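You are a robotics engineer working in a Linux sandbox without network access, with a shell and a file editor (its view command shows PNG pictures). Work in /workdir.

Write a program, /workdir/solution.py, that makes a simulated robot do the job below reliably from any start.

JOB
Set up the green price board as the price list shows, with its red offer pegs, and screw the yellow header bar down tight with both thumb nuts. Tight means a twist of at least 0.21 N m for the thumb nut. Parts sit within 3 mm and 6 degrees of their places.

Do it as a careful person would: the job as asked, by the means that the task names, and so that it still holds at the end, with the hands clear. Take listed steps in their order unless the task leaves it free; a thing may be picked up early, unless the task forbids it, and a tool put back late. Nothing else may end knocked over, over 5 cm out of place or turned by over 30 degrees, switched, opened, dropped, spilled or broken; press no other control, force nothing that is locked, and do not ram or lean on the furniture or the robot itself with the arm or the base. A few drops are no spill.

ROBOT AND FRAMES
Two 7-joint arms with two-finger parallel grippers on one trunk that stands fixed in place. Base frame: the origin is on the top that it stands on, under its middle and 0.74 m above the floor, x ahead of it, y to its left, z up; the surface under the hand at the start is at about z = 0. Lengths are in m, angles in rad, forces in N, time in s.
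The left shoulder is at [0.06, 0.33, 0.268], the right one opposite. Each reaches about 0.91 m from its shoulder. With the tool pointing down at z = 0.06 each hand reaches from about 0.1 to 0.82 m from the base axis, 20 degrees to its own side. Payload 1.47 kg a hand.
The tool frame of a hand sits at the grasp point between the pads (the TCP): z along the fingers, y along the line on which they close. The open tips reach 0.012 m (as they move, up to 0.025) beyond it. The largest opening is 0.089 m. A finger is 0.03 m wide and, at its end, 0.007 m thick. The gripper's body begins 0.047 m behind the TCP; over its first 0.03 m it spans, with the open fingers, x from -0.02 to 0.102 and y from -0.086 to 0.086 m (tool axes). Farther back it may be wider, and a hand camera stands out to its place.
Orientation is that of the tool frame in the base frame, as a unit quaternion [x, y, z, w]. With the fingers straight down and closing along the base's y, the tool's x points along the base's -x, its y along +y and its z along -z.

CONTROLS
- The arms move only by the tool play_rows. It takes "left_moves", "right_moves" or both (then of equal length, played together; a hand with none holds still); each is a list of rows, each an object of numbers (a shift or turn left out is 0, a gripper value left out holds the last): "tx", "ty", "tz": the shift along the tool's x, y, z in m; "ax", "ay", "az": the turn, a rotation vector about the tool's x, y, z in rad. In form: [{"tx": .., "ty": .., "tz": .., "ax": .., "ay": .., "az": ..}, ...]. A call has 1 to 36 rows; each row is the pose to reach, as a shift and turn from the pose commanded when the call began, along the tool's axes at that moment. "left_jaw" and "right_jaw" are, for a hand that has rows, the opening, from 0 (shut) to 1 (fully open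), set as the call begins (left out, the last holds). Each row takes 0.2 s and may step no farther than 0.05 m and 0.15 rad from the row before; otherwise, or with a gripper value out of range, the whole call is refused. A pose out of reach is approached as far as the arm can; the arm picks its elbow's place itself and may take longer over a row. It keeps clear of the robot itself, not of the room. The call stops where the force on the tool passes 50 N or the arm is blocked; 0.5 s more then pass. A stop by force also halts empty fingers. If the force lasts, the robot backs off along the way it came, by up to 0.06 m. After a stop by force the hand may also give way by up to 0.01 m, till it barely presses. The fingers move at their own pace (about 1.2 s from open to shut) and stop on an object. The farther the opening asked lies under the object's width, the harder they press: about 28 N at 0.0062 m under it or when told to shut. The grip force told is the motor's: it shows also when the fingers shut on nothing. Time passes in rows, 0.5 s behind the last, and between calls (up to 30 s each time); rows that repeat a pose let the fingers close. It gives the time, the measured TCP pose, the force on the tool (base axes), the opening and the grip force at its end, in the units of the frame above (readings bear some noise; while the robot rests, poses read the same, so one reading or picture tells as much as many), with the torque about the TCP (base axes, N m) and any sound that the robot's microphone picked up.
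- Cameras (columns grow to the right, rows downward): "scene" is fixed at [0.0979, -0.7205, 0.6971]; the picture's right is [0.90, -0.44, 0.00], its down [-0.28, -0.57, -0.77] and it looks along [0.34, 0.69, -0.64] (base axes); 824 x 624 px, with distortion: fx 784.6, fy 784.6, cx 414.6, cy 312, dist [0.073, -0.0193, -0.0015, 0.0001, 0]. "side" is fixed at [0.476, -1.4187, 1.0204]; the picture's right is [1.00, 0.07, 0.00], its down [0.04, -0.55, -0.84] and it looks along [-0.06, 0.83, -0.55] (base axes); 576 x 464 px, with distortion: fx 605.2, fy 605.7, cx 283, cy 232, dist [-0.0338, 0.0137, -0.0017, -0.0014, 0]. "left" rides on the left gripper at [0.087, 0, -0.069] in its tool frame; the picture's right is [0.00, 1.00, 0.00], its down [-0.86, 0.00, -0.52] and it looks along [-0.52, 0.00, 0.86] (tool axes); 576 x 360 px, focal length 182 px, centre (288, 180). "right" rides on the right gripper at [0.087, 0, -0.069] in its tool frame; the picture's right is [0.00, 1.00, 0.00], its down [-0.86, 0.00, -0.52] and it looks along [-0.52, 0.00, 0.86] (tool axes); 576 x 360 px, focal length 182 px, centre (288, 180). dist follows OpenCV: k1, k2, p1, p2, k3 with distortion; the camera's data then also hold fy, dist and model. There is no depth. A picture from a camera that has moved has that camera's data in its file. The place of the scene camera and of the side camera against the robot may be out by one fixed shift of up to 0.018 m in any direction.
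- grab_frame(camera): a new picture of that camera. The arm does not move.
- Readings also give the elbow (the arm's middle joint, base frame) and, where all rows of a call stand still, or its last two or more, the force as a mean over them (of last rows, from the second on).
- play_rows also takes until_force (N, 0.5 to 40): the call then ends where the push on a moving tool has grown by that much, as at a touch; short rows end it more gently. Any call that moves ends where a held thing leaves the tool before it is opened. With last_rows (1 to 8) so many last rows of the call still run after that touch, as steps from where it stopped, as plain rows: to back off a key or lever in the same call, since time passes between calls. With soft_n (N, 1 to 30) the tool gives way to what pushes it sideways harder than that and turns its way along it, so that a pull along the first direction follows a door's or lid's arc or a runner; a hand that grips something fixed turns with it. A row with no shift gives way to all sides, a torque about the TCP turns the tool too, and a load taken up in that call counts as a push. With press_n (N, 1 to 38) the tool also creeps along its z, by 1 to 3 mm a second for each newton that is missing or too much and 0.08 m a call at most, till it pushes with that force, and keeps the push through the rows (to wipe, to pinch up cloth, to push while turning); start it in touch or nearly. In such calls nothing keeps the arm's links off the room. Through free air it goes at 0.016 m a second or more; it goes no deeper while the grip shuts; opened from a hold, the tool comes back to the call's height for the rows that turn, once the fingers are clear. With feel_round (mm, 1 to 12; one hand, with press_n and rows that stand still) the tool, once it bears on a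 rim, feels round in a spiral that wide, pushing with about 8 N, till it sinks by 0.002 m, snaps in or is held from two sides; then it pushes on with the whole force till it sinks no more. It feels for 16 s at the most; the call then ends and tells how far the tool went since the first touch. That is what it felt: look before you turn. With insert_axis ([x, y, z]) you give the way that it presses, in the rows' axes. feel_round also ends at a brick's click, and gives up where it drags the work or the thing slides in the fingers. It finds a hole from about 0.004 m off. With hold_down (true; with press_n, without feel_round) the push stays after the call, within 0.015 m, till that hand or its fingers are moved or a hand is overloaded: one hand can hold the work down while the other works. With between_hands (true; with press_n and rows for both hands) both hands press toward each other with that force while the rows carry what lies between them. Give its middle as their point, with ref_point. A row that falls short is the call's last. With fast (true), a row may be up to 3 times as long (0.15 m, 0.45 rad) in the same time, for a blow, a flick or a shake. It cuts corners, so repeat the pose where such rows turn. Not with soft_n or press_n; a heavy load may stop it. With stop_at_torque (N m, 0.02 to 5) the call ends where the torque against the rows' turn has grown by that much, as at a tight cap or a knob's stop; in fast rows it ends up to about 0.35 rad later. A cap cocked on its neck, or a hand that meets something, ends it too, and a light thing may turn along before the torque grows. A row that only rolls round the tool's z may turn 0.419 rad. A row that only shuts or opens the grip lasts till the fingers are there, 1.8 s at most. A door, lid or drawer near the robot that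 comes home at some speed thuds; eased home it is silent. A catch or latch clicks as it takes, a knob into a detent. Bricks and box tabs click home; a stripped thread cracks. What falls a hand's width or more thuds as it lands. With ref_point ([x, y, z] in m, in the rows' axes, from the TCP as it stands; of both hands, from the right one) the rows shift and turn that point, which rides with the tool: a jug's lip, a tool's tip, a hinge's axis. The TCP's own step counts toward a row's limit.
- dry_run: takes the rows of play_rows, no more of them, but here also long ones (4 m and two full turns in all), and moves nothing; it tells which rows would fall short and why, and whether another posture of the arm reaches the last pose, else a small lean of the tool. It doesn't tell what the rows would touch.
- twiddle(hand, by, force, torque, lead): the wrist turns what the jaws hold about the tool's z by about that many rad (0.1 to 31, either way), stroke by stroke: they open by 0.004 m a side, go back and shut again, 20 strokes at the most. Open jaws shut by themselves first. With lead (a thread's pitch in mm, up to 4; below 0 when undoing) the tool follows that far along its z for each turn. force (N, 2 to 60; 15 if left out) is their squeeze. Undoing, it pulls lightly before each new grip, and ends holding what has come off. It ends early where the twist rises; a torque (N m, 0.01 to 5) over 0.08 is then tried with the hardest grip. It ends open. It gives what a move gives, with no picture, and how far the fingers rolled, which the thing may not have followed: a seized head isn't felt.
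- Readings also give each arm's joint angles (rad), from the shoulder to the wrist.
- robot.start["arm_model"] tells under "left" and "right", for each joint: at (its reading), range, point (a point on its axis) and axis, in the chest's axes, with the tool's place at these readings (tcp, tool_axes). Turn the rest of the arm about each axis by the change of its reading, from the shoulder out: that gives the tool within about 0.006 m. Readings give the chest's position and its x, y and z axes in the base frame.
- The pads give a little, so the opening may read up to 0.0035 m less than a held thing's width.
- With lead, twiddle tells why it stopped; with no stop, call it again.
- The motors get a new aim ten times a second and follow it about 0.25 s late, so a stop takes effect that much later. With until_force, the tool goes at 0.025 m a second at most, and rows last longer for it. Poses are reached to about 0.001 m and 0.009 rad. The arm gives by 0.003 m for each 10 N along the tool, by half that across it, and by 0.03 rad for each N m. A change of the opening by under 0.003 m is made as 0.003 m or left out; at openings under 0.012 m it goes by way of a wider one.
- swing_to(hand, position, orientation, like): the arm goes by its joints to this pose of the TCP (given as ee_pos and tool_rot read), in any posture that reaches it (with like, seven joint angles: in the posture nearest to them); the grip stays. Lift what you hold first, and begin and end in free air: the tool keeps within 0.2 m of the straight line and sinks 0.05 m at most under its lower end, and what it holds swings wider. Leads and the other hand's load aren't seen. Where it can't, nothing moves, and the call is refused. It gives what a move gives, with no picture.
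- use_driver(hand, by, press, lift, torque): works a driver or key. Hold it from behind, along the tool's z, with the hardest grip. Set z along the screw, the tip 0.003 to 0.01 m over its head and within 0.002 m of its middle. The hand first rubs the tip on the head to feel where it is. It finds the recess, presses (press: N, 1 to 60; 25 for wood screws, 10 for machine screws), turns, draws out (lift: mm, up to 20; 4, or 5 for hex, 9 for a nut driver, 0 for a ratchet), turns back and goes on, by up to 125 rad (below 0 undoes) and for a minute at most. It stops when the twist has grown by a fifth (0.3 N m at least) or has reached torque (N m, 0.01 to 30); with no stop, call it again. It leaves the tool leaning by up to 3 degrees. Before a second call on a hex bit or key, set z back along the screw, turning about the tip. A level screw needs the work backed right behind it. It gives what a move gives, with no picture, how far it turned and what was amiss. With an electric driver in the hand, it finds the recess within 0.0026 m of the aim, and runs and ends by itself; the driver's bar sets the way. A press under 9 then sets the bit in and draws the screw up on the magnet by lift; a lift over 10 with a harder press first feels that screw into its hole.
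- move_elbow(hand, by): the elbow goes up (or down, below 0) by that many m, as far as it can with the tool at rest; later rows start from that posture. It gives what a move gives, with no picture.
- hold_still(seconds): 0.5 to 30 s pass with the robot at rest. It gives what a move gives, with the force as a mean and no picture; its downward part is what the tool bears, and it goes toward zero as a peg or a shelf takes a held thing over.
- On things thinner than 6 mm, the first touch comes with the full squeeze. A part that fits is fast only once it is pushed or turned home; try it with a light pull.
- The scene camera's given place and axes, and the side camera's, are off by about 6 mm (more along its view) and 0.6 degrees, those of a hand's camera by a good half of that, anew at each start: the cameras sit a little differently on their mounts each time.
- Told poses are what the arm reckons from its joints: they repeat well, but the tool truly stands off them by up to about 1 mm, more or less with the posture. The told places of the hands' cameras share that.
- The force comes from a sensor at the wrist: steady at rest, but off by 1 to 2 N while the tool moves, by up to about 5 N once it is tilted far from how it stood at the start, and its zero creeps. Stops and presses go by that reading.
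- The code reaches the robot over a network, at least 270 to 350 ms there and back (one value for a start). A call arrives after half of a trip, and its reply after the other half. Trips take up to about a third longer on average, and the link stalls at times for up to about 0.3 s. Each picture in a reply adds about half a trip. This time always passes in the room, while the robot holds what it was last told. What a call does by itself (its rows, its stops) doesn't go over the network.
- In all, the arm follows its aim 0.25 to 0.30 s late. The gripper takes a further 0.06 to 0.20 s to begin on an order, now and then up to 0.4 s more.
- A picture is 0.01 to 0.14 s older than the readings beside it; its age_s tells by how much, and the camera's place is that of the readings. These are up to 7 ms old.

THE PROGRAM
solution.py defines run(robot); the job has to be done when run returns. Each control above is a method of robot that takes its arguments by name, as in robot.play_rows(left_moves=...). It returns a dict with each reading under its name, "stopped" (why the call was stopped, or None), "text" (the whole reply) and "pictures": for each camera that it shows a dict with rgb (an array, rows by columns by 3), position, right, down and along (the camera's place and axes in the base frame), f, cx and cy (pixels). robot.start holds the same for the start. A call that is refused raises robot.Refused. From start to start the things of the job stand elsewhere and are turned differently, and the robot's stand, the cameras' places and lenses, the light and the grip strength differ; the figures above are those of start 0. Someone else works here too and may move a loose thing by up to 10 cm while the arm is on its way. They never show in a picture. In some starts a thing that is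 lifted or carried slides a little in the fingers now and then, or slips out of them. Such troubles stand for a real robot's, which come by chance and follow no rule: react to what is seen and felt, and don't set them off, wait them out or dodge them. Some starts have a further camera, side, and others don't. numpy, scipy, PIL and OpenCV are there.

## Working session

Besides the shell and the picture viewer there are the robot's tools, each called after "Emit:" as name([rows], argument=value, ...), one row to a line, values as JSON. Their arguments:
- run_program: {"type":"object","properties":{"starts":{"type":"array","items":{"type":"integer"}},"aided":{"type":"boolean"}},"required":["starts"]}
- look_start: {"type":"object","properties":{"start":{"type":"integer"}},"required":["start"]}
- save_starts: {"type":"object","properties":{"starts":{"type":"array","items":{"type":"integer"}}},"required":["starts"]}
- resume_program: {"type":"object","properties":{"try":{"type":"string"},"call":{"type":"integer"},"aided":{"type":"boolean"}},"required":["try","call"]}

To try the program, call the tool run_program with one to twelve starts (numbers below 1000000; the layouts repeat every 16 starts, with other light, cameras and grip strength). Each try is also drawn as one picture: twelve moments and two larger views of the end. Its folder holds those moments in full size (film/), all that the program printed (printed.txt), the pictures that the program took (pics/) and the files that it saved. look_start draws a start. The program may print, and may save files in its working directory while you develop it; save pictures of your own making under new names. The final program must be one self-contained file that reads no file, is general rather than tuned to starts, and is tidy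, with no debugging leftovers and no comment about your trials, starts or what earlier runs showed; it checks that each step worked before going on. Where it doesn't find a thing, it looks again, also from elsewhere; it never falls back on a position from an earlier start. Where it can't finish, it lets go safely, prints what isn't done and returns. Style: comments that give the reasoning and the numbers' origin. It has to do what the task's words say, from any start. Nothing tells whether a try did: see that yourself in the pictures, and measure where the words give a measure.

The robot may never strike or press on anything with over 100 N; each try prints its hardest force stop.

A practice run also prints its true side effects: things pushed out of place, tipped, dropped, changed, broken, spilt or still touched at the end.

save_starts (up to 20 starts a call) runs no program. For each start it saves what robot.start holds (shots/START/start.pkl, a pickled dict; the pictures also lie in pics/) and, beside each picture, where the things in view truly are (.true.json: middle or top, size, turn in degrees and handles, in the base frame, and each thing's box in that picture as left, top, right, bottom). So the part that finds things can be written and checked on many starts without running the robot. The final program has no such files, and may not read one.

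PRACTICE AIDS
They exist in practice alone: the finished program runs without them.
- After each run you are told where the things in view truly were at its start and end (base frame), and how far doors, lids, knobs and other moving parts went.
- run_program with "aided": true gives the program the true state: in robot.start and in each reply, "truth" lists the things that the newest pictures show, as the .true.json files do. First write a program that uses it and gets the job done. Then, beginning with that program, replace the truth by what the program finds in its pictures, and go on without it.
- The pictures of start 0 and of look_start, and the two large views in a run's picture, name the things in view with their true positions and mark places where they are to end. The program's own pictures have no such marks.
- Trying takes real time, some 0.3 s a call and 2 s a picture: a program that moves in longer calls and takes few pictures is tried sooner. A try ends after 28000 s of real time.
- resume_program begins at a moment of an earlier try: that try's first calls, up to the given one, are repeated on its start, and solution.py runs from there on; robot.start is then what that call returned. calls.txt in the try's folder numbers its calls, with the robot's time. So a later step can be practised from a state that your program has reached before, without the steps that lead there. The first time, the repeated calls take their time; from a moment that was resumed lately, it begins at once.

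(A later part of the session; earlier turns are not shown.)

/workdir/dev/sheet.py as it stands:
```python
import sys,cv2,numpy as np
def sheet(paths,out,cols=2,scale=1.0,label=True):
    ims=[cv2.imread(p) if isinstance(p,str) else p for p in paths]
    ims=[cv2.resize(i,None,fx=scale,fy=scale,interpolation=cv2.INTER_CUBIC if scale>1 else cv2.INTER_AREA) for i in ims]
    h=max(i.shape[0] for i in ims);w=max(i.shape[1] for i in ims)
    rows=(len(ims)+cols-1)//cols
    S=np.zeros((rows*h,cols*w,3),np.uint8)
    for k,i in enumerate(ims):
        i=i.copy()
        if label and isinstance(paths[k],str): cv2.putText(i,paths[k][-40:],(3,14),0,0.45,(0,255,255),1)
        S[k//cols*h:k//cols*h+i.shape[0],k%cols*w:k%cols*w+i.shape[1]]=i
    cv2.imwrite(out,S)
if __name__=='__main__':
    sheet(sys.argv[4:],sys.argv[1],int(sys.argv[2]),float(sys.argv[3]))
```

```bash
cd /workdir; cat src/80_job.py
```

```text
# --------------------------------------------------------------------------------------
# The job
# --------------------------------------------------------------------------------------

# A place to fill: spot is the part's pose in the board's frame, entry the height at which its
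# foot meets the rim or the stud's tip, slack how far above the spot it may come to rest.
Slot = namedtuple("Slot", "label shape spot entry slack")

# With a slot, target is the part's pose on the board; without, a place on the table to regrip it.
Plan = namedtuple("Plan", "cost arm thing grip slot target")

THREAD = 7.5 * MM  # a nut slides down its stud to this height above the bar before the thread takes


def slots_for(wanted):
    """The list's four steps, in their order."""
    blocks, pegs = [], []
    for label, x, y in wanted:
        shape = PEG if label == "peg" else NUMBER if label.isdigit() else NAME
        slot = Slot(label, shape, flat(x * MM, y * MM, POCKET_FLOOR), BOARD_TOP, 2 * MM)
        (pegs if shape is PEG else blocks).append(slot)
    bar = Slot("bar", BAR, flat(0, STUDS[0][1] * MM, BOARD_TOP), STUD_TOP, 2 * MM)
    nuts = [Slot("nut", NUT, flat(x * MM, y * MM, BOARD_TOP + BAR.size[2] + THREAD), STUD_TOP, 3 * MM)
            for x, y in STUDS]
    return [blocks, pegs, [bar], nuts]


def cheapest(plans, count):
    return sorted((plan for plan in plans if plan.cost < np.inf), key=lambda plan: plan.cost)[:count]


class Job(Hands):
    def __init__(self, robot):
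        super().__init__(robot)
        self.steps = None
        self.troubles = 0
        self.shaken = False     # a trouble has left the active arm where it was
        self.unchecked = False  # the board is due to be looked over
        self.doubts = []        # parts that did not show in their places when it last was
        self.redone = []        # labels of the parts that were taken out again for that
        self.slack_nut = None   # a nut that is on its stud but not yet tight, in the board's frame
        self.searched = []      # where the camera has been
        self.attempt = None     # the arm and the tool pose that are being tried
        self.failures = []      # attempts that did not work out

    # ---- Getting to know the table

    def get_ready(self):
        """Rise above all things, unwind the wrists and clear the view."""
        for arm in self.arms:
            x, y, _ = arm.aim[:3, 3]
            unwind = 0.7 * arm.roll_sense() * np.sign(arm.joints()[6])
            arm.move(tool_pose(x - 0.03, y, 0.35, yaw_of(arm.aim) + unwind))
            arm.raise_elbow()
            self.park(arm)

    def overview(self, x):
        """Pictures from above the height of the price list, looking to both sides."""
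        views = {}
        for arm in self.arms:
            poses = [tool_pose(x, arm.sign * y, 0.31, arm.sign * yaw)
                     for y, yaw in ((0.28, -np.pi / 2), (0, -np.pi / 2), (0.25, np.pi / 2))]
            views[arm] = list(filter(None, (self.look_from(arm, [pose]) for pose in poses)))
        return views

    def calibrate(self, arm):
        """Find how the camera sits on its mount, from pictures taken all round the board.

        Opposite headings tell the camera's shift from the board's place, and standpoints
        18 cm apart tell its turn from the board's.
        """
        views = self.look_round(self.room.board[:3, 3], [arm])
        found = fit_board(views, self.room.board, [sheet_box(self.room.sheet)], (0.004,) * 6)
        log("calibrate", arm.side, len(views), xyz(found.pose), "%.2f" % found.support, found.correction[:3, 3] * 1000, turn_of(found.correction) * 1000)  #DBG
        if len(views) < 3 or found.support < 0.75:
            raise Trouble("the board could not be measured")
        self.room.board = found.pose
        arm.mount = arm.mount @ found.correction
        return views

    def survey(self):
        """Find the board and the price list, calibrate both cameras, and read the list."""
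        room = self.room = Room(self.arms)
        views = self.overview((0.36, 0.30, 0.42)[self.troubles % 3])
        high = sum(views.values(), [])
        board = find_board(high)
        sheet = None if board is None else find_sheet(high, board)
        if sheet is None:
            raise Trouble("the board or the price list was not found")
        room.board, room.sheet = board, sheet
        for view in high:
            room.carve(view)
        for arm in self.arms[::-1]:
            views[arm] += self.calibrate(arm)
            for view in views[arm]:
                view.seat(arm.mount)
        views, sheet = sum(views.values(), []), find_sheet(high, room.board)
        room.sheet = fit_sheet(views, room.sheet if sheet is None else sheet)
        wanted = read_list(views, room.sheet)
        if wanted is None:
            raise Trouble("the price list could not be read")
        for view in views:
            room.note(view)
        log("list", "".join(w[0][0] for w in wanted), xyz(room.sheet), sorted(t.label for t in room.loose), [t.label for t in room.lost])  #DBG
        self.steps, self.searched, room.lost = slots_for(wanted), [view.eye for view in views], []

    def search(self):
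        """Look from one more place, near the board but away from the earlier ones. False if none is left."""
        places, middle = box_corners(np.arange(0.16, 0.75, 0.08), np.arange(-0.56, 0.6, 0.08), [0.2]), self.room.board[:3, 3]
        fresh = length(places[:, None, :2] - np.array(self.searched)[:, :2]).min(1)
        for index in np.argsort(0.25 * length(places - middle) - np.minimum(fresh, 0.16)):
            if fresh[index] > 0.1:
                spot = places[index]
                self.searched.append(spot)
                home = np.arctan2(*(middle - spot)[1::-1])
                view = self.look_from(self.arms_for(spot)[0],
                                      [tool_pose(*spot, home + turn) for turn in (np.pi, 1.6, -1.6, 0)])
                if view is not None:
                    self.room.note(view)
                    log("search", self.active.side, spot * 1000, sorted(t.label for t in self.room.loose))  #DBG
                    return True
        return False

    def hunt(self, lost):
        """Look for a part round the place where it was lost, and then round places farther off."""
        room = self.room
        for offset in [np.zeros(3), *circle(0, 0, 0, 0.2, 6)]:
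            found, views = lost.carried(frame(offset)), []
            # A weak match, or one far from the middle of the pictures, gets a second round of them.
            for _ in range(2):
                centre = found.middle() * (1, 1, 0)
                views += self.look_round(centre)
                views = sorted(views, key=lambda view: length(view.eye[:2] - centre[:2]))[:8]
                if len(views) > 1:
                    found = find_fallen(views, room, found)
                log("hunt", lost.label, centre * 1000, len(views), "%.2f" % found.score, xyz(found.pose), found.pose[2, :3])  #DBG
                if found.score < 0.3 or found.score > SURE and length(found.middle() - centre) < 0.08:
                    break
            room.lost = [each for each in room.lost if each is not lost]
            if found.score > 0.55:
                room.loose.append(Thing(found.label, found.shape, found.pose, seen_from=0.2))
            # What fell may have pushed its neighbours aside.
            for view in views[:4]:
                room.note(view)
            if not self.lacks(lost.label):
                return
        raise Trouble(f"the {lost.label} was not found")

    def inspect(self):
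        """Look the board over from all round; a part that is not in its place counts as lost."""
        room = self.room
        views = self.look_round(room.board[:3, 3])
        try:
            self.refit_board(views)
        except BoardTrouble:
            rough = find_board(views) if views else None
            if rough is None:
                raise
            room.board = rough @ flat(0, 0, 0, np.pi * (rough[:3, 0] @ room.board[:3, 0] < 0))
            self.refit_board(views)
        self.unchecked = False
        self.doubts = [thing for thing in room.mounted if not in_place(views, room, thing.carried(room.board))]
        # A pull at what is screwed on would lift the board. And where a part still looks wrong
        # after it has been put in three times, the feel is trusted over the pictures.
        fastened = (BAR, NUT) if self.slack_nut or any(thing.shape is NUT for thing in room.mounted) else ()
        for thing in self.doubts:
            if thing.shape not in fastened and self.redone.count(thing.label) < 2:
                log("UNMOUNT", thing.label)  #DBG
                self.redone.append(thing.label)
                room.mounted.remove(thing)
                room.lost.append(thing.carried(room.board))

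    # ---- Choosing who takes what, and how

    def open_steps(self):
        """For each step that is not yet done, its empty slots."""
        steps = [[slot for slot in step if all(gap(slot.spot, thing.pose)[0] > 0.01 for thing in self.room.mounted)]
                 for step in self.steps]
        return list(filter(None, steps))

    def lacks(self, label):
        """Whether more slots wait for such a part than are known to lie about."""
        return (sum(slot.label == label for step in self.open_steps() for slot in step)
                > sum(thing.label == label for thing in self.room.loose))

    def price(self, arm, pose, width, ignore=None):
        """What speaks against working at a pose: infinite if it is not to be done."""
        room, crowding = self.room.judge(arm, np.array([clear_of(pose), pose]), width + SPARE, ignore=ignore)
        if room < 0:
            return np.inf
        return (30 * crowding + 0.004 / (0.002 + room) + 0.3 * abs(arm.inverse(pose[None])[0][0, 6])
                + 3 * (1 + pose[2, 2]) + 0.5 * (arm is not self.active) + 6 * self.times_failed(arm, pose))

    def takes(self, thing, grips, count):
        """The best ways for either arm to pick a part up."""
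        return [plan for arm in self.arms for plan in cheapest(
            (Plan(grip.flaw + self.price(arm, thing.pose @ grip.pose, grip.width, thing), arm, thing, grip, None, None)
             for grip in grips), count)]

    def placing_plans(self, thing, slots):
        """Ways to take a part that is nearly upright straight to a slot."""
        turns = [0.0] if thing.shape in LETTERING else np.arange(12) * np.pi / 6
        for take in self.takes(thing, placing_grips(thing.shape), 2) if thing.pose[2, 2] > 0.9 else []:
            for slot, turn in itertools.product((slot for slot in slots if slot.label == thing.label), turns):
                spot = slot.spot @ flat(0, 0, 0, turn)
                cost = self.price(take.arm, self.room.board @ spot @ take.grip.pose, take.grip.width, thing)
                yield take._replace(cost=take.cost + cost, slot=slot, target=spot)

    def resting_plans(self, take, rest, count):
        """Ways to put a part down on one of the first few free places that have room for it."""
        rest, outline, found = rolled(take.thing.shape, rest, take.grip.pose), take.thing.shape.points[::8], 0
        for spot in self.room.free_spots():
            targets = [flat(*spot, turn) @ rest for turn in np.arange(8) * np.pi / 4]
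            rooms = self.room.room_at(np.array([place(target, outline) for target in targets]) * (1, 1, 0)).min(1)
            for target in itertools.compress(targets, rooms > 0.015):
                pose = off_table(target @ take.grip.pose, take.grip.width)
                cost = self.price(take.arm, pose, take.grip.width, take.thing)
                yield take._replace(cost=take.cost + cost + 0.5 * found + 20 * (1 - rest[2, 2]), target=target)
            found += rooms.max() > 0.015
            if found == count:
                break

    def shifting_plans(self, thing):
        """The best way to move a part to a free place, as upright as one move can get it."""
        for rest in sorted(rests(thing.shape), key=lambda pose: -pose[2, 2]):
            takes = cheapest(self.takes(thing, list(shifting_grips(thing, rest, self.room.boxes(thing))), 24), 24)
            plans = (plan for take in takes for plan in cheapest(self.resting_plans(take, rest, 3), 1))
            best = cheapest(itertools.islice(plans, 5), 1)
            if best:
                return best
        return []

    def on_table(self, thing):
        return distance_to(self.room.board_box(), place(thing.pose, thing.shape.points)).min() > 2 * MM

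    def choose(self, slots):
        """Clear the board of fallen parts first. A failed attempt is repeated only after all other ways."""
        strays = [thing for thing in self.room.loose if not self.on_table(thing)]
        due = [thing for thing in self.room.loose if any(thing.label == slot.label for slot in slots)]
        found = []
        for things, shift in itertools.product((strays, due), (False, True)):
            found += cheapest((plan for thing in things for plan in (
                self.shifting_plans(thing) if shift else self.placing_plans(thing, slots))), 1)
            if found and not self.has_failed(found[-1]):
                return found[-1]
        return next(iter(cheapest(found, 1)), None)

    # ---- The steps

    def target_pose(self, plan):
        return (self.room.board if plan.slot else np.eye(4)) @ plan.target @ plan.grip.pose

    def has_failed(self, plan):
        return self.times_failed(plan.arm, plan.thing.pose @ plan.grip.pose) or self.times_failed(plan.arm, self.target_pose(plan))

    def times_failed(self, arm, pose):
        return sum(arm is other and np.less(gap(pose, failed), (0.01, 0.2)).all() for other, failed in self.failures)

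    def carry_out(self, plan):
        arm, thing, slot, room = plan.arm, plan.thing, plan.slot, self.room
        log("plan", thing.label, arm.side, xyz(thing.pose), "grip", xyz(plan.grip.pose), "%.2f" % plan.grip.pose[2, 2], "to", xyz(plan.target), "%.1f" % plan.cost, "t", arm.reading["clock"], "" if slot else "SHIFT %.1f>%.1f" % (thing.pose[2, 2], plan.target[2, 2]))  #DBG
        self.use(arm)
        before = thing.pose
        self.attempt = arm, before @ plan.grip.pose
        if not self.go(arm, clear_of(before @ plan.grip.pose), plan.grip.width + SPARE):
            raise Trouble(f"there is no way to the {thing.label}")
        # Someone may have moved the part meanwhile; then it takes a new plan.
        room.note(self.look(arm))
        log("  close look", thing in room.loose, xyz(inv(before) @ thing.pose))  #DBG
        if thing not in room.loose or not np.less(gap(before, thing.pose), (0.008, 0.2)).all():
            return
        self.pick(arm, thing, plan.grip)
        self.attempt = arm, self.target_pose(plan)
        if slot is None:
            if not self.set_down(arm, plan.target):
                raise Trouble(f"there is no way to put the {thing.label} down")
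            return
        self.insert(arm, slot, plan.target)
        if slot.shape is NUT:
            self.slack_nut = Thing(slot.label, NUT, lifted(slot.spot, -THREAD))
        else:
            self.mount(Thing(slot.label, slot.shape, slot.spot))
        self.let_go(arm)

    def mount(self, thing):
        """Count a part as in place; the board is looked over before the next step begins."""
        steps = len(self.open_steps())
        self.room.mounted.append(thing)
        self.unchecked = len(self.open_steps()) < steps

    def tighten(self):
        nut = self.slack_nut.carried(self.room.board)
        plans = cheapest(self.takes(nut, placing_grips(NUT), 1), 1)
        if not plans:
            raise Trouble("the fingers do not fit round the nut")
        arm, grip = plans[0].arm, plans[0].grip
        self.use(arm)
        self.attempt = arm, nut.pose @ grip.pose
        if not self.go(arm, clear_of(nut.pose @ grip.pose), grip.width + SPARE):
            raise Trouble("there is no way to the nut")
        self.refit_board([self.look(arm)], nut)
        grasp = self.room.board @ self.slack_nut.pose @ grip.pose
        arm.move(clear_of(grasp))
        if not self.close_on(arm, grasp, grip.width):
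            self.slack_nut = None
            self.room.lost.append(nut)
            raise Trouble("the nut is not on its stud")
        self.screw_down(arm)
        self.mount(self.slack_nut)
        self.slack_nut = None
        self.let_go(arm)

    def get_clear(self):
        """Get the active hand into free air and empty, and its arm to rest."""
        arm = self.active
        if arm.held is None and arm.aim[2, 3] < 0.09:
            arm.set_opening(arm.read("opening") + SPARE)
        arm.move(lifted(arm.aim, max(0.0, 0.11 - arm.aim[2, 3])))
        if arm.held is not None:
            take = Plan(0, arm, arm.held, Grip(inv(arm.held.pose), arm.read("opening"), 0), None, None)
            plans = (plan for rest in rests(arm.held.shape) for plan in self.resting_plans(take, rest, 8))
            if not any(self.set_down(arm, plan.target) for plan in cheapest(plans, 12)):
                held = arm.held.carried(arm.aim)
                self.lower(arm, lifted(arm.aim, -place(held.pose, held.shape.points)[:, 2].min()), 0.05)
                self.room.lost.append(held)
                self.let_go(arm)
        self.park(arm)

    def fill(self, slots):
        """Bring one part nearer to its slot, or else learn more about one."""
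        room, plan = self.room, self.choose(slots)
        if plan is not None:
            return self.carry_out(plan)
        missing = [slot for slot in slots if self.lacks(slot.label)]
        if not missing:
            thing = next(thing for thing in room.loose if thing.label == slots[0].label)
            room.loose.remove(thing)
            room.lost.append(thing)
            raise Trouble(f"the {thing.label} cannot be taken as it seems to lie")
        if not self.search():
            room.lost.append(Thing(missing[0].label, missing[0].shape, room.board))
            raise Trouble(f"the {missing[0].label} stands nowhere on the table")

    def advance(self):
        """Do the next thing that is due; False when nothing is left."""
        room, self.attempt = self.room, None
        if self.shaken and self.active is not None:
            self.get_clear()
        self.shaken = False
        if self.steps is None:
            self.survey()
        elif any(self.lacks(thing.label) for thing in room.lost):
            self.hunt(next(thing for thing in room.lost if self.lacks(thing.label)))
        elif self.unchecked:
            self.inspect()
        elif self.slack_nut is not None:
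            self.tighten()
        elif self.open_steps():
            self.fill(self.open_steps()[0])
        else:
            return False
        return True

    def dare(self, action):
        """What an action returns; or True, with the consequences noted, if it runs into trouble."""
        try:
            return action()
        except Trouble as trouble:
            print(f"Trouble: {trouble}.")
            log("TROUBLE", type(trouble).__name__, trouble, self.active and xyz(self.active.measured()))  #DBG
            self.troubles, self.shaken = self.troubles + 1, True
            self.unchecked |= isinstance(trouble, BoardTrouble)
            if isinstance(trouble, Slipped):
                self.room.lost.append(trouble.thing)
            elif self.attempt is not None:
                self.failures.append(self.attempt)
            return True

    def do(self):
        """Work until the job is done or has met too many troubles, and leave both hands clear."""
        self.dare(self.get_ready)
        # The 17 parts take about 30 rounds if all goes well.
        for _ in range(150):
            if self.troubles > 15 or not self.dare(self.advance):
                break
        for _ in range(3):
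            if self.active is not None:
                self.dare(self.get_clear)
        if self.steps is None:
            print("Not done: nothing is set up.")
        elif self.open_steps():
            print("Not done:", ", ".join(slot.label for step in self.open_steps() for slot in step))
        elif self.doubts or self.unchecked:
            print("Put in, but not seen in place:", ", ".join(thing.label for thing in self.doubts) or "the last part")
        else:
            print("The board is set up and both nuts are tight.")


def run(robot):
    Job(robot).do()
```

```bash
cd /workdir; cat runs/027_start50/log.txt | cut -c1-260 | head -230
```

```text
#0#1#2#3#4#5#6#7#8#9calibrate right 4 [401.9, 13.1, 0.0, -171.0] 0.96 [-3.6  0.6 -4. ] [ 0.4  2.1 -3.1]
#10#11#12#13calibrate left 4 [402.5, 12.6, 0.0, -170.8] 0.98 [ 0.7 -2.6  0.2] [ 3.1 -8.7 -6.4]
list p120ps175d349p [529.7, 20.0, 1.5, -89.6] ['0', '1', '1', '2', '3', '4', '5', '6', '7', '8', '9', 'nut', 'nut', 'peg', 'peg', 'pine', 'softener'] []
plan 3 left [336.8, 355.8, 0.0, -77.1] grip [0.0, 0.0, 35.0, 180.0] -1.00 to [-12.0, -82.0, 11.0, -0.0] 2.3 t 150.4 
#14  close look True [-0.6, -0.7, 0.0, -0.3]
  grip 0.0299 [0.1, 0.1, 0.5, 0.3]
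#15  board [-0.3, 0.2, 0.0, -0.1] 0.91 474
  in hand [-0.6 -0.2 -0. ] 0.0 0.84 | [-1.3 -0.4  0.5] -0.2 0.94 | [-1.3 -0.4  0.5] -0.3 0.94 |
  press [-0.9, 0.1, -0.0, 0.1] [ 1.   1.2 -4.9]
plan pine left [328.7, -175.6, 0.0, -87.1] grip [0.0, 0.0, 35.0, 180.0] -1.00 to [-62.0, 22.0, 11.0, -0.0] 2.9 t 211.4 
#16  close look True [-0.5, -0.3, 0.0, 0.4]
  grip 0.0299 [-0.6, -0.2, 0.3, -0.1]
#17  board [-0.3, -0.2, 0.0, 0.0] 0.94 375
  in hand [ 0.1 -0.  -0. ] -0.0 0.76 | [ 1.1 -0.1 -1. ] 0.1 0.81 | [ 0.2 -0.1 -0.5] -0.4 0.78 |
  press [0.3, -0.7, -5.3, 0.0] [ 2.6  2.6 -6. ]
  stopped stopped in row 2 (left hand): it sank and bears again, or is held from two sides; the commanded pose is now the measured one
  feel [0.7, -0.4, 0.0, 0.3] [ 0.4  0.1 -0.3]
plan 1 left [426.2, 258.7, -0.0, -71.6] grip [0.0, 0.0, 35.0, 180.0] -1.00 to [-12.0, 22.0, 11.0, -0.0] 6.5 t 243.0 
#18  close look True [-0.5, -1.2, 0.0, 0.2]
  grip 0.0299 [-0.1, -0.1, -0.1, 0.1]
#19  board [0.5, -0.1, 0.0, 0.1] 0.96 440
  in hand [ 0.  -0.4 -0. ] 0.0 0.70 | [-1.2 -0.2  1.1] -0.2 0.90 | [ 3.6 -0.1  1.8] 7.9 0.92 |
  press [-0.0, -0.7, -0.1, 0.6] [ 0.7  2.  -5.2]
plan 4 left [326.7, 177.4, 0.0, -96.9] grip [0.0, 0.0, 35.0, -0.0] -1.00 to [19.0, -82.0, 11.0, -0.0] 7.5 t 276.2 
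#20  close look True [1.0, 0.1, 0.0, 1.1]
  grip 0.0299 [0.1, -0.4, -0.2, 0.2]
#21  board [0.2, 0.9, 0.0, -0.1] 0.98 385
  in hand [0.2 0.5 0. ] 0.0 0.78 | [-0.9  0.5  0.4] -0.8 0.94 | [-0.9  0.6  0.4] -0.9 0.92 |
  press [0.4, -0.1, 0.3, -0.1] [-1.1 -0.8 -5.8]
plan 0 left [455.4, 172.2, 0.0, -98.9] grip [0.0, 0.0, 35.0, -0.0] -1.00 to [50.0, 22.0, 11.0, -0.0] 3.0 t 312.7 
#22  close look True [0.8, -0.2, 0.0, 0.4]
  grip 0.0299 [-0.0, 0.2, -0.3, 0.0]
#23  board [0.3, -0.3, 0.0, 0.1] 1.00 301
  in hand [-0.8  0.1  0. ] -0.0 0.90 | [-1.4  0.2  0.2] -0.6 0.96 | [-1.4  0.2  0.2] -0.7 0.97 |
  press [-0.4, 0.0, 0.3, 0.1] [-3.6 -2.6 -6.1]
plan 7 left [220.7, 54.5, 0.0, -118.7] grip [0.0, 0.0, 35.0, -0.0] -1.00 to [19.0, -30.0, 11.0, -0.0] 2.1 t 342.9 
#24  close look True [1.2, 1.0, -0.0, 0.2]
  grip 0.0299 [-0.3, -0.7, -0.2, 0.1]
#25  board [-0.1, -0.2, 0.0, -0.0] 0.98 297
  in hand [-0.   0.4 -0. ] 0.0 0.80 | [-1.2  0.5  0.5] -0.8 0.93 | [-1.3  0.5  0.5] -1.0 0.93 |
  press [0.5, 0.1, -0.1, -0.3] [-0.7 -1.5 -5.3]
plan softener left [420.3, -167.9, 0.0, -126.0] grip [0.0, 0.0, 35.0, 180.0] -1.00 to [-62.0, -30.0, 11.0, -0.0] 2.8 t 372.9 
#26  close look True [-0.1, 0.3, -0.0, 0.0]
  grip 0.0299 [0.3, -0.1, -0.1, -0.1]
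#27  board [-0.7, -0.5, 0.0, -0.0] 0.85 192
  in hand [ 0.2 -0.2 -0. ] 0.0 0.71 | [ 1.6 -0.3 -0.1] 1.4 0.67 | [ 3.2 -0.5  1.5] 13.4 0.71 |
  press [-0.2, -0.6, 0.4, -0.3] [ 1.6  1.4 -4.7]
plan 1 left [251.5, 113.5, 0.0, -80.8] grip [0.0, 0.0, 35.0, 180.0] -1.00 to [-12.0, -30.0, 11.0, -0.0] 3.0 t 407.2 
#28  close look True [-1.1, 0.6, 0.0, 0.3]
  grip 0.0299 [-0.4, -0.2, 0.2, 0.2]
#29  board [0.1, 0.5, 0.0, -0.1] 0.91 241
  in hand [-0.6 -0.2  0. ] 0.0 0.81 | [-1.1 -0.5  0.6] 0.2 0.88 | [-1.1 -0.5  0.6] 0.2 0.88 |
  press [-0.6, 0.0, -0.3, -0.2] [ 1.5  1.7 -6.4]
plan drink mix left [199.0, -72.9, -0.0, -51.1] grip [0.0, 0.0, 35.0, 180.0] -1.00 to [-62.0, -82.0, 11.0, -0.0] 10.6 t 438.3 
#30  close look True [-0.3, 0.6, 0.0, 0.3]
  grip 0.0299 [-0.7, -0.1, -0.7, -0.2]
#31  board [-0.7, -0.1, 0.0, 0.1] 0.76 125
  in hand [-0.3 -0.4  0. ] -0.0 0.80 | [ 0.7 -0.4 -1.3] -0.1 0.79 | [ 0.5 -0.4 -1.1] -0.2 0.79 |
  press [-0.3, -0.9, -5.7, -0.0] [ 2.6  2.3 -4.8]
  stopped stopped in row 2 (left hand): it sank and bears again, or is held from two sides; the commanded pose is now the measured one
  feel [0.3, -0.2, -0.1, 0.1] [-0.5 -0.1 -1.1]
plan 9 left [281.6, 237.8, -0.0, -114.1] grip [0.0, 0.0, 34.0, -90.0] -1.00 to [248.0, 50.0, 0.0, -135.0] 0.8 t 469.7 SHIFT 1.0>1.0
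#32  close look True [-0.8, -0.6, 0.0, -0.3]
  grip 0.0261 [0.2, 0.4, 0.4, 0.0]
  set down [-0.4, -0.2, 0.0, 0.0]
plan 9 left [248.0, 50.0, 0.0, -135.0] grip [0.0, 0.0, 35.0, -0.0] -1.00 to [50.0, -82.0, 11.0, -0.0] 2.0 t 513.0 
#33  close look True [0.8, 0.3, 0.0, 0.2]
  grip 0.0299 [0.1, 0.0, -0.1, 0.1]
#34  board [0.9, -0.2, 0.0, 0.0] 0.98 161
  in hand [-0.3  0.5 -0. ] -0.0 0.88 | [-0.9  0.6  0.1] -0.6 0.92 | [-0.9  0.6  0.1] -0.7 0.91 |
  press [0.0, 0.5, -0.0, -0.4] [-1.3 -1.1 -5.3]
plan 2 right [161.4, 217.3, -0.0, -98.6] grip [5.4, 0.0, 33.1, -0.0] -0.97 to [248.0, 50.0, 0.0, -135.0] 3.0 t 119.3 SHIFT 1.0>1.0
  no route right [230.0, -499.8, 350.0, 45.0] [159.1, 201.7, 98.1, -98.6]
TROUBLE Trouble there is no way to the 2 [230.0, -499.5, 350.1, 44.9]
plan 2 left [161.4, 217.3, -0.0, -98.6] grip [10.4, -0.0, 31.0, 180.0] -0.87 to [248.0, 50.0, 0.0, -45.0] 4.2 t 557.5 SHIFT 1.0>1.0
#35  close look True [-2.1, 0.8, -0.0, -0.5]
  grip 0.0299 [0.2, 0.4, -0.4, 0.0]
  set down [0.1, 0.3, -1.3, 0.2]
plan 2 left [248.0, 50.0, 0.0, -45.0] grip [0.0, 0.0, 35.0, 180.0] -1.00 to [19.0, 22.0, 11.0, -0.0] 1.9 t 601.6 
#36  close look True [2.5, -0.7, 0.0, -0.1]
  grip 0.0299 [0.1, 0.5, -0.3, 0.1]
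#37  board [0.0, 0.4, 0.0, 0.1] 0.87 231
  in hand [-0.5 -0.  -0. ] 0.0 0.78 | [-1.  -0.2  0.6] 0.2 0.90 | [-1.  -0.2  0.6] 0.2 0.90 |
  press [-0.5, -0.1, -0.1, -0.1] [ 1.5  2.6 -6.4]
plan 5 left [510.3, 242.2, 0.0, -95.2] grip [-0.0, -10.5, 31.1, -90.0] -0.87 to [248.0, 50.0, 0.0, -135.0] 7.6 t 629.7 SHIFT 1.0>1.0
#38  close look True [5.7, -8.8, -0.0, -0.8]
plan 5 left [501.1, 237.3, 0.0, -96.0] grip [-0.0, -5.4, 33.2, -90.0] -0.97 to [248.0, 50.0, 0.0, -135.0] 2.3 t 642.7 SHIFT 1.0>1.0
#39  close look True [0.1, -0.0, 0.0, -0.5]
  grip 0.0261 [0.2, -0.4, 0.3, -0.2]
  set down [0.8, 0.1, 0.3, 0.2]
plan 5 left [248.0, 50.0, 0.0, -135.0] grip [0.0, 0.0, 35.0, -0.0] -1.00 to [50.0, -30.0, 11.0, -0.0] 2.0 t 674.0 
#40  close look True [0.9, 1.7, 0.0, 0.2]
  grip 0.0299 [-0.0, -0.0, -0.1, 0.3]
#41  board [-0.0, 0.0, 0.0, -0.0] 0.99 86
  in hand [-0.1  0.4 -0. ] 0.0 0.71 | [-1.6  0.5  1. ] -0.6 0.94 | [-1.7  0.5  1. ] -0.7 0.94 |
  press [-0.1, 0.3, -0.2, -0.1] [-1.1 -1.9 -5.5]
#42#43#44#45  board [-0.1, -0.1, 0.0, -0.1] 0.94 854
  check 3 s0.99 n214 d0.7 3 0.98
  check pine s1.00 n276 d0.6 pine 0.90
  check 1 s1.00 n213 d1.1 1 0.98
  check 4 s1.00 n217 d0.6 4 0.98
  check 0 s1.00 n204 d0.8 0 0.99
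  check 7 s1.00 n218 d0.7 7 0.99
  check softener s1.00 n314 d0.5 softener 0.86
  check 1 s1.00 n213 d0.8 1 0.99
  check drink mix s1.00 n326 d0.6 drink mix 0.90
  check 9 s0.99 n218 d0.5 9 0.98
  check 2 s1.00 n217 d0.8 2 0.99
  check 5 s1.00 n220 d0.7 5 0.98
plan peg left [241.4, -6.4, 0.0, 0.0] grip [0.0, 0.0, 34.6, 120.0] -1.00 to [83.0, -82.0, 11.0, -120.0] 1.8 t 726.3 
#46  close look True [0.3, 0.2, -0.0, 0.0]
  grip 0.0188 [-1.0, 0.7, -0.3, 0.0]
#47  board [0.1, -0.6, 0.0, 0.1] 0.98 142
  in hand [-0.5  0.5 -0. ] -0.0 0.74 | [ 0.6  0.5 -1.3] -0.2 0.76 | [-4.1  0.4 -6. ] -39.4 0.74 |
  press [0.5, 0.3, 0.1, -0.3] [-0.8 -1.7 -6. ]
plan peg left [303.5, -261.6, -0.0, 0.0] grip [0.0, 0.0, 34.6, 120.0] -1.00 to [83.0, 22.0, 11.0, -120.0] 1.8 t 758.8 
#48  close look True [0.1, 0.2, -0.0, -0.0]
  grip 0.0188 [0.3, -0.3, -0.2, 0.0]
#49  board [1.1, 0.2, 0.0, 0.0] 0.99 94
  in hand [-0.8  0.6  0. ] -0.0 0.81 | [ 0.1  0.6 -1.1] -0.0 0.81 | [ 0.   0.6 -1.1] -0.2 0.81 |
  press [0.7, 0.6, 0.6, 0.2] [-0.5 -2.1 -4.7]
#50#51#52#53  board [-1.3, 0.6, 0.0, -0.2] 0.93 748
  check 3 s1.00 n198 d0.6 3 0.98
  check pine s0.99 n274 d0.7 pine 0.91
  check 1 s1.00 n213 d1.0 1 0.98
  check 4 s1.00 n217 d0.5 4 0.99
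  check 0 s1.00 n200 d0.9 0 0.99
  check 7 s1.00 n215 d0.8 7 0.99
  check softener s1.00 n314 d0.5 softener 0.88
  check 1 s0.99 n214 d0.7 1 0.99
  check drink mix s1.00 n323 d0.6 drink mix 0.92
  check 9 s0.98 n217 d0.5 9 0.98
  check 2 s1.00 n214 d0.9 2 0.99
  check 5 s1.00 n219 d0.8 5 0.99
  check peg s0.91 n96 d0.7 None 0.00
  check peg s0.93 n85 d1.1 None 0.00
#54search right [160.  80. 200.] ['6', '8', 'nut', 'nut']
#55search left [560. 400. 200.] ['6', '8', 'nut', 'nut']
#56search left [240. 240. 200.] ['6', '8', 'nut', 'nut']
#57search left [240. 480. 200.] ['6', '8', 'nut', 'nut']
#58search left [ 240. -240.  200.] ['6', '8', 'nut', 'nut']
#59search right [ 240. -480.  200.] ['6', '8', 'nut', 'nut', 'softener']
#60search left [480. 320. 200.] ['6', '8', 'nut', 'nut', 'softener']
#61search right [ 480. -320.  200.] ['6', '8', 'bar', 'nut', 'nut', 'softener']
plan bar right [617.0, -277.0, 0.0, -7.8] grip [0.0, 0.0, 28.0, 180.0] -1.00 to [0.0, 87.0, 18.0, -0.0] 9.8 t 954.0 
  no route right [480.1, -320.3, 200.0, -76.9] [617.0, -277.0, 93.0, 172.2]
TROUBLE Trouble there is no way to the bar [480.2, -320.5, 199.9, -76.9]
plan bar right [617.0, -277.0, 0.0, -7.8] grip [-35.0, 0.0, 26.8, 180.0] -1.00 to [260.0, -22.0, 0.0, 90.0] 5.6 t 970.8 SHIFT 1.0>1.0
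  no route right [230.0, -500.2, 350.0, 44.9] [582.4, -272.3, 91.8, 172.2]
TROUBLE Trouble there is no way to the bar [230.0, -500.4, 350.0, 44.8]
plan bar right [617.0, -277.0, 0.0, -7.8] grip [-65.0, 0.0, 26.8, 180.0] -1.00 to [260.0, -22.0, 0.0, 90.0] 6.0 t 981.8 SHIFT 1.0>1.0
#62  close look True [-0.3, 0.3, 0.0, -0.0]
  grip 0.0 [-0.6, 0.1, 0.7, -0.1]
TROUBLE Trouble the fingers did not close on the bar [552.8, -268.0, 91.6, 172.3]
#63#64hunt bar [ 616.8 -276.7    0. ] 2 0.93 [608.8, -222.3, 0.0, -13.2] [-0.  0.  1.]
plan bar right [608.8, -222.3, 0.0, -13.0] grip [37.3, -0.0, 30.0, 180.0] -0.97 to [260.0, -22.0, 0.0, 90.0] 13.8 t 1033.6 SHIFT 1.0>1.0
  no route right [571.7, -354.8, 130.2, -30.1] [655.2, -233.1, 95.0, 167.0]
TROUBLE Trouble there is no way to the bar [571.6, -354.9, 130.3, -30.1]
plan bar right [608.8, -222.3, 0.0, -13.0] grip [37.3, 0.0, 30.0, -0.0] -0.97 to [260.0, -22.0, 0.0, -90.0] 15.5 t 1080.2 SHIFT 1.0>1.0
  stopped stopped in row 13 (right hand): the arm was blocked (hand on something outside); the commanded pose is now the measured one
TROUBLE Trouble the right arm did not get through [635.9, -245.2, 99.9, -17.6]
plan bar right [608.8, -222.3, 0.0, -13.0] grip [37.3, -0.0, 30.0, 180.0] -0.97 to [260.0, -22.0, 0.0, 90.0] 20.8 t 1114.3 SHIFT 1.0>1.0
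  stopped stopped in row 11 (right hand): the force on the tool passed its limit at 71 N (the readings are from after the stop); the commanded pose is now the m
TROUBLE Trouble the right arm did not get through [633.0, -279.2, 108.1, 156.1]
plan bar right [608.8, -222.3, 0.0, -13.0] grip [37.3, 0.0, 30.0, -0.0] -0.97 to [260.0, -22.0, 0.0, -90.0] 21.5 t 1133.5 SHIFT 1.0>1.0
  stopped stopped in row 13 (right hand): the arm was blocked (hand on something outside); the commanded pose is now the measured one
TROUBLE Trouble the right arm did not get through [637.7, -248.8, 101.1, -18.6]
plan bar right [608.8, -222.3, 0.0, -13.0] grip [37.3, -0.0, 30.0, 180.0] -0.97 to [260.0, -22.0, 0.0, 90.0] 26.8 t 1168.3 SHIFT 1.0>1.0
  stopped stopped in row 10 (right hand): the force on the tool passed its limit at 50 N (the readings are from after the stop); the commanded pose is now the m
TROUBLE Trouble the right arm did not get through [629.8, -280.8, 117.0, 156.9]
plan bar right [608.8, -222.3, 0.0, -13.0] grip [37.3, 0.0, 30.0, -0.0] -0.97 to [260.0, -22.0, 0.0, -90.0] 27.5 t 1190.2 SHIFT 1.0>1.0
  stopped stopped in row 13 (right hand): the arm was blocked (hand on something outside); the commanded pose is now the measured one
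TROUBLE Trouble the right arm did not get through [637.0, -247.6, 99.1, -19.0]
plan bar right [608.8, -222.3, 0.0, -13.0] grip [37.3, -0.0, 30.0, 180.0] -0.97 to [260.0, -22.0, 0.0, 90.0] 32.8 t 1225.7 SHIFT 1.0>1.0
  stopped stopped in row 10 (right hand): the force on the tool passed its limit at 50 N (the readings are from after the stop); the commanded pose is now the m
TROUBLE Trouble the right arm did not get through [630.0, -281.7, 115.7, 157.0]
plan bar right [608.8, -222.3, 0.0, -13.0] grip [37.3, 0.0, 30.0, -0.0] -0.97 to [260.0, -22.0, 0.0, -90.0] 33.5 t 1248.1 SHIFT 1.0>1.0
  stopped stopped in row 13 (right hand): the arm was blocked (hand on something outside); the commanded pose is now the measured one
TROUBLE Trouble the right arm did not get through [637.1, -244.5, 100.8, -17.9]
plan bar right [608.8, -222.3, 0.0, -13.0] grip [37.3, -0.0, 30.0, 180.0] -0.97 to [260.0, -22.0, 0.0, 90.0] 38.8 t 1282.9 SHIFT 1.0>1.0
  stopped stopped in row 10 (right hand): the force on the tool passed its limit at 50 N (the readings are from after the stop); the commanded pose is now the m
TROUBLE Trouble the right arm did not get through [630.3, -280.6, 116.1, 156.9]
plan bar right [608.8, -222.3, 0.0, -13.0] grip [37.3, 0.0, 30.0, -0.0] -0.97 to [260.0, -22.0, 0.0, -90.0] 39.5 t 1306.7 SHIFT 1.0>1.0
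  stopped stopped in row 13 (right hand): the arm was blocked (hand on something outside); the commanded pose is now the measured one
TROUBLE Trouble the right arm did not get through [637.4, -245.8, 100.2, -18.2]
plan bar right [608.8, -222.3, 0.0, -13.0] grip [37.3, -0.0, 30.0, 180.0] -0.97 to [260.0, -22.0, 0.0, 90.0] 44.8 t 1342.1 SHIFT 1.0>1.0
  stopped stopped in row 10 (right hand): the force on the tool passed its limit at 50 N (the readings are from after the stop); the commanded pose is now the m
TROUBLE Trouble the right arm did not get through [629.8, -281.6, 116.6, 156.8]
plan bar right [608.8, -222.3, 0.0, -13.0] grip [37.3, 0.0, 30.0, -0.0] -0.97 to [260.0, -22.0, 0.0, -90.0] 45.5 t 1365.1 SHIFT 1.0>1.0
  stopped stopped in row 13 (right hand): the arm was blocked (hand on something outside); the commanded pose is now the measured one
TROUBLE Trouble the right arm did not get through [638.1, -242.0, 97.7, -16.3]
real 1242 cpu 273
```

```bash
cd /workdir; cat dev/lib.py dev/v.py dev/z2.py; cat dev/t_plan2.py
```

```text
import sys,glob,pickle,time,json; sys.path.insert(0,'/workdir/dev')
from sheet import sheet as contact
DEBUG=False
def log(*a): print(*a)
def keep(*a): pass
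exec(compile(''.join(open(f).read() for f in sorted(glob.glob('/workdir/src/[0-8]*.py'))),'sol','exec'))
np.set_printoptions(suppress=True,linewidth=200,precision=2)
def load(run):
    P=pickle.load(open(f'/workdir/runs/{run}/pics.pkl','rb')); vs=[]; T={}
    for p in P:
        if p['cam'] not in('left','right'): continue
        if 'tool' not in p:
            r=p['read'];h=p['cam']; p['tool']=frame(r[h+'_ee_pos'],Rotation.from_quat(r[h+'_tool_rot']).as_rotvec()); p['opening']=r[h+'_opening']
        v=View(p,p['tool'],p['opening'],inv(p['tool'])@from_axes(p['position'],[p['right'],p['down'],p['along']])); v.correct=lambda C,v=v,m=inv(v.tool)@v.camera:v.seat(m@C); v.side=p['cam']; v.tag=p['tag']; vs.append(v)
        for t in p.get('truth') or []: T[(t['name'],tuple(t['centre']))]=t
    return vs,list(T.values())
def xyz(T): return np.r_[T[:3,3]*1000,np.degrees(yaw_of(T))]
def draw(v,items=(),scale=2,crop=None,mask=False):
    im=cv2.cvtColor(np.clip(v.rgb,0,255).astype(np.uint8),cv2.COLOR_RGB2BGR)
    if mask: im[cv2.morphologyEx(v.hand,cv2.MORPH_GRADIENT,np.ones((2,2),np.uint8))>0]=(0,255,0)
    im=cv2.resize(im,None,fx=scale,fy=scale,interpolation=cv2.INTER_CUBIC)
    for sh,T,*lab in items:
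        P=place(T,sh.points[sh.showing(place(inv(T),v.eye))]); uv=((v.project(P)+.5)*scale-.5)
        for u in uv: cv2.circle(im,tuple((u*16).astype(int)),12,(255,0,255),-1,cv2.LINE_AA,4)
        if lab: cv2.putText(im,lab[0],tuple(uv.min(0).astype(int)),0,0.5,(0,255,255),1)
    if crop is not None:
        c=((v.project(crop[0])+.5)*scale).astype(int); r=crop[1]; im=cv2.copyMakeBorder(im,r,r,r,r,0)[max(c[1],0):c[1]+2*r,max(c[0],0):c[0]+2*r]
    return im
def setup(run,verbose=False):
    import os
    vs,T=load(run); hi=[v for v in vs if v.tag=='high']; t=time.time(); cf=f'/workdir/runs/{run}/setup.pkl'
    if os.path.exists(cf) and not verbose:
        C,sh,B=pickle.load(open(cf,'rb'))
        for v in vs: v.correct(C[v.side])
        return vs,T,sh,B
    B=find_board(hi); t1=time.time(); sh=find_sheet(hi,B); t2=time.time(); C={}
    if verbose: print(run,'sheet',xyz(sh),'board',xyz(B),[(t['centre'],t['yaw']) for t in T if 'board' in t['name']],'%.1f %.1f'%(t1-t,t2-t1))
    for h in('left','right'):
        f=fit_board([v for v in vs if v.side==h and v.tag in('board','side')],B,[sheet_box(sh)],(0.002,)*3+(0.002,)*3); C[h]=f.correction
        for v in vs:
            if v.side==h: v.correct(f.correction)
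        if verbose: print('  ',h,xyz(f.pose),'%.2f'%f.support,f.count,f.correction[:3,3]*1000,turn_of(f.correction)*1000)
    g=fit(hi,[v.open_pixels() for v in hi],SHEET,sh,(.01,.01,.01,.02,.05,.05),(4,4,3,2,1.2))
    if verbose: print('   sheet',xyz(g.pose),np.degrees(np.arccos(g.pose[2,2])),'%.2f'%g.support,g.count,'%.1f'%(time.time()-t2))
    pickle.dump((C,g.pose,f.pose),open(cf,'wb'))
    return vs,T,g.pose,f.pose
RUNS=['017_start0','017_start1','017_start3','017_start10']
def truth(start):
    T={}
    for f in glob.glob(f'/workdir/shots/{start%16}/**/*.true.json',recursive=True):
        J=json.load(open(f)); J=J if isinstance(J,list) else J.get('things',J)
        for t in J: T[(t['name'],tuple(t['centre']))]=t
    return list(T.values())
def scatter(x,y,c,xr,yr,title='',size=(340,300)):
    im=np.full((size[1],size[0],3),255,np.uint8); f=lambda a,b:(int(30+(a-xr[0])/(xr[1]-xr[0])*(size[0]-40)),int(size[1]-20-(b-yr[0])/(yr[1]-yr[0])*(size[1]-35)))
    for a in np.linspace(*xr,6): cv2.line(im,f(a,yr[0]),f(a,yr[1]),(220,)*3); cv2.putText(im,'%.2g'%a,(f(a,yr[0])[0]-8,size[1]-5),0,.35,0)
    for b in np.linspace(*yr,6): cv2.line(im,f(xr[0],b),f(xr[1],b),(220,)*3); cv2.putText(im,'%.2g'%b,(2,f(xr[0],b)[1]+3),0,.35,0)
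    for a,b,k in zip(x,y,c): cv2.circle(im,f(a,b),2,{'g':(0,160,0),'r':(0,0,255),'b':(255,80,0)}[k],-1)
    cv2.putText(im,title,(40,11),0,.45,0); return im
def shape_of(l): return {'peg':PEG,'nut':NUT,'bar':BAR}.get(l) or (NUMBER if l.isdigit() else NAME)
_C={}
def pic(run,k):
    if run not in _C: _C[run]=pickle.load(open(glob.glob(f'/workdir/runs/{run}*/pics.pkl')[0],'rb'))
    if k is None: return len(_C[run])
    p=_C[run][k]; v=View(p,p['tool'],p['opening'],p['mount'] if 'mount' in p else inv(p['tool'])@from_axes(p['position'],[p['right'],p['down'],p['along']])@p['correction']); v.p=p; return v
class FakeRobot:
    Refused=RuntimeError
    def __init__(s,start): s.start=pickle.load(open(f'/workdir/shots/{start%16}/start.pkl','rb'))
def set_joints(arm,q):
    T=arm.forward(np.array([q]))[0][0]; arm.reading=dict(arm.reading); arm.aim=T
    arm.reading.update({arm.side+'_joint angles':list(q),arm.side+'_ee_pos':T[:3,3],arm.side+'_tool_rot':Rotation.from_matrix(T[:3,:3]).as_quat()})
def offline(run,k):
    J=Job(FakeRobot(int(glob.glob(f'/workdir/runs/{run}*')[0].split('start')[1]))); R=J.room; p=pic(run,k).p
    R.board,R.sheet=p['board'],p['sheet']; last={}
    for i in range(k+1): last[pic(run,i).p['cam']]=pic(run,i).p.get('mount')
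    for i in range(k+1):
        v=pic(run,i)
        if last[v.p['cam']] is not None: v.seat(last[v.p['cam']])
        R.carve(v)
    R.loose=[Thing(l,shape_of(l),T,2,.2) for l,T in p['loose']]; R.mounted=[Thing(l,shape_of(l),T) for l,T in p['mounted']]
    for a in J.arms: set_joints(a,a.inverse(tool_pose(0.23,a.sign*0.5,0.35,-a.sign*np.pi/4)[None])[0][0]); a.resting=a.joints()
    return J
import sys; sys.path.insert(0,"/workdir/dev")
from lib import *
run=sys.argv[1]; ims=[]; o=[a for a in sys.argv[2:] if a[0].isalpha()]
for k in [int(a) for a in sys.argv[2:] if not a[0].isalpha()]:
    v=pic(run,k); p=v.p; it=[]
    if 'raw' not in o:
        if p['held']: it.append((shape_of(p['held'][0]),v.tool@p['held'][1]))
        if p['board'] is not None: it.append((BOARD,p['board']))
        it+=[(shape_of(l),T,l) for l,T in p['loose']]
    im=draw(v,it,3 if 'zoom' in o else 1 if 'small' in o else 1.5,mask='mask' in o)
    if 'zoom' in o: im=im[300:840,560:1170]
    im=np.ascontiguousarray(im); cv2.putText(im,str(k),(4,16),0,.6,(0,255,255),2); ims.append(im)
contact(ims,'/workdir/view/a.png',min(len(ims),3 if 'zoom' in o or 'small' in o else 2))
import sys; sys.path.insert(0,"/workdir/dev")
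from lib import *
ims=[]
for a in sys.argv[1:]:
    run,k=a.split(':'); v=pic(run,int(k)); p=v.p
    if p['held']: l,T=p['held'][0],v.tool@p['held'][1]
    else: l,T=p['mounted'][-1][0],p['board']@p['mounted'][-1][1]
    sh=shape_of(l); c=place(T,UP*sh.size[2]/2)
    for it in ([],[(sh,T)]):
        im=np.ascontiguousarray(draw(v,it,6,crop=(c,150))); cv2.putText(im,str(k),(4,16),0,.6,(0,255,255),2); ims.append(im)
contact(ims,'/workdir/view/a.png',4)
import sys; sys.path.insert(0,"/workdir/dev")
from lib import *
J=offline('025_start21',14)
for sh in (PEG,NUT):
    R=list(rests(sh)); th=Thing('x',sh,flat(0.24,-0.02,0,1.4)@R[1])
    for g in shifting_grips(th,R[2],[]):
        P=th.pose@g.pose
        print(xyz(g.pose),g.pose[2,2].round(2),g.flaw,[np.round(J.room.judge(a,P[None],g.width+SPARE),4) for a in J.arms], 'place',np.round([J.room.judge(J.arms[1],off_table(flat(.21,-.07,0,t)@R[2]@g.pose,g.width)[None],g.width+SPARE)[0] for t in np.arange(8)*np.pi/4],4)*1000)
```

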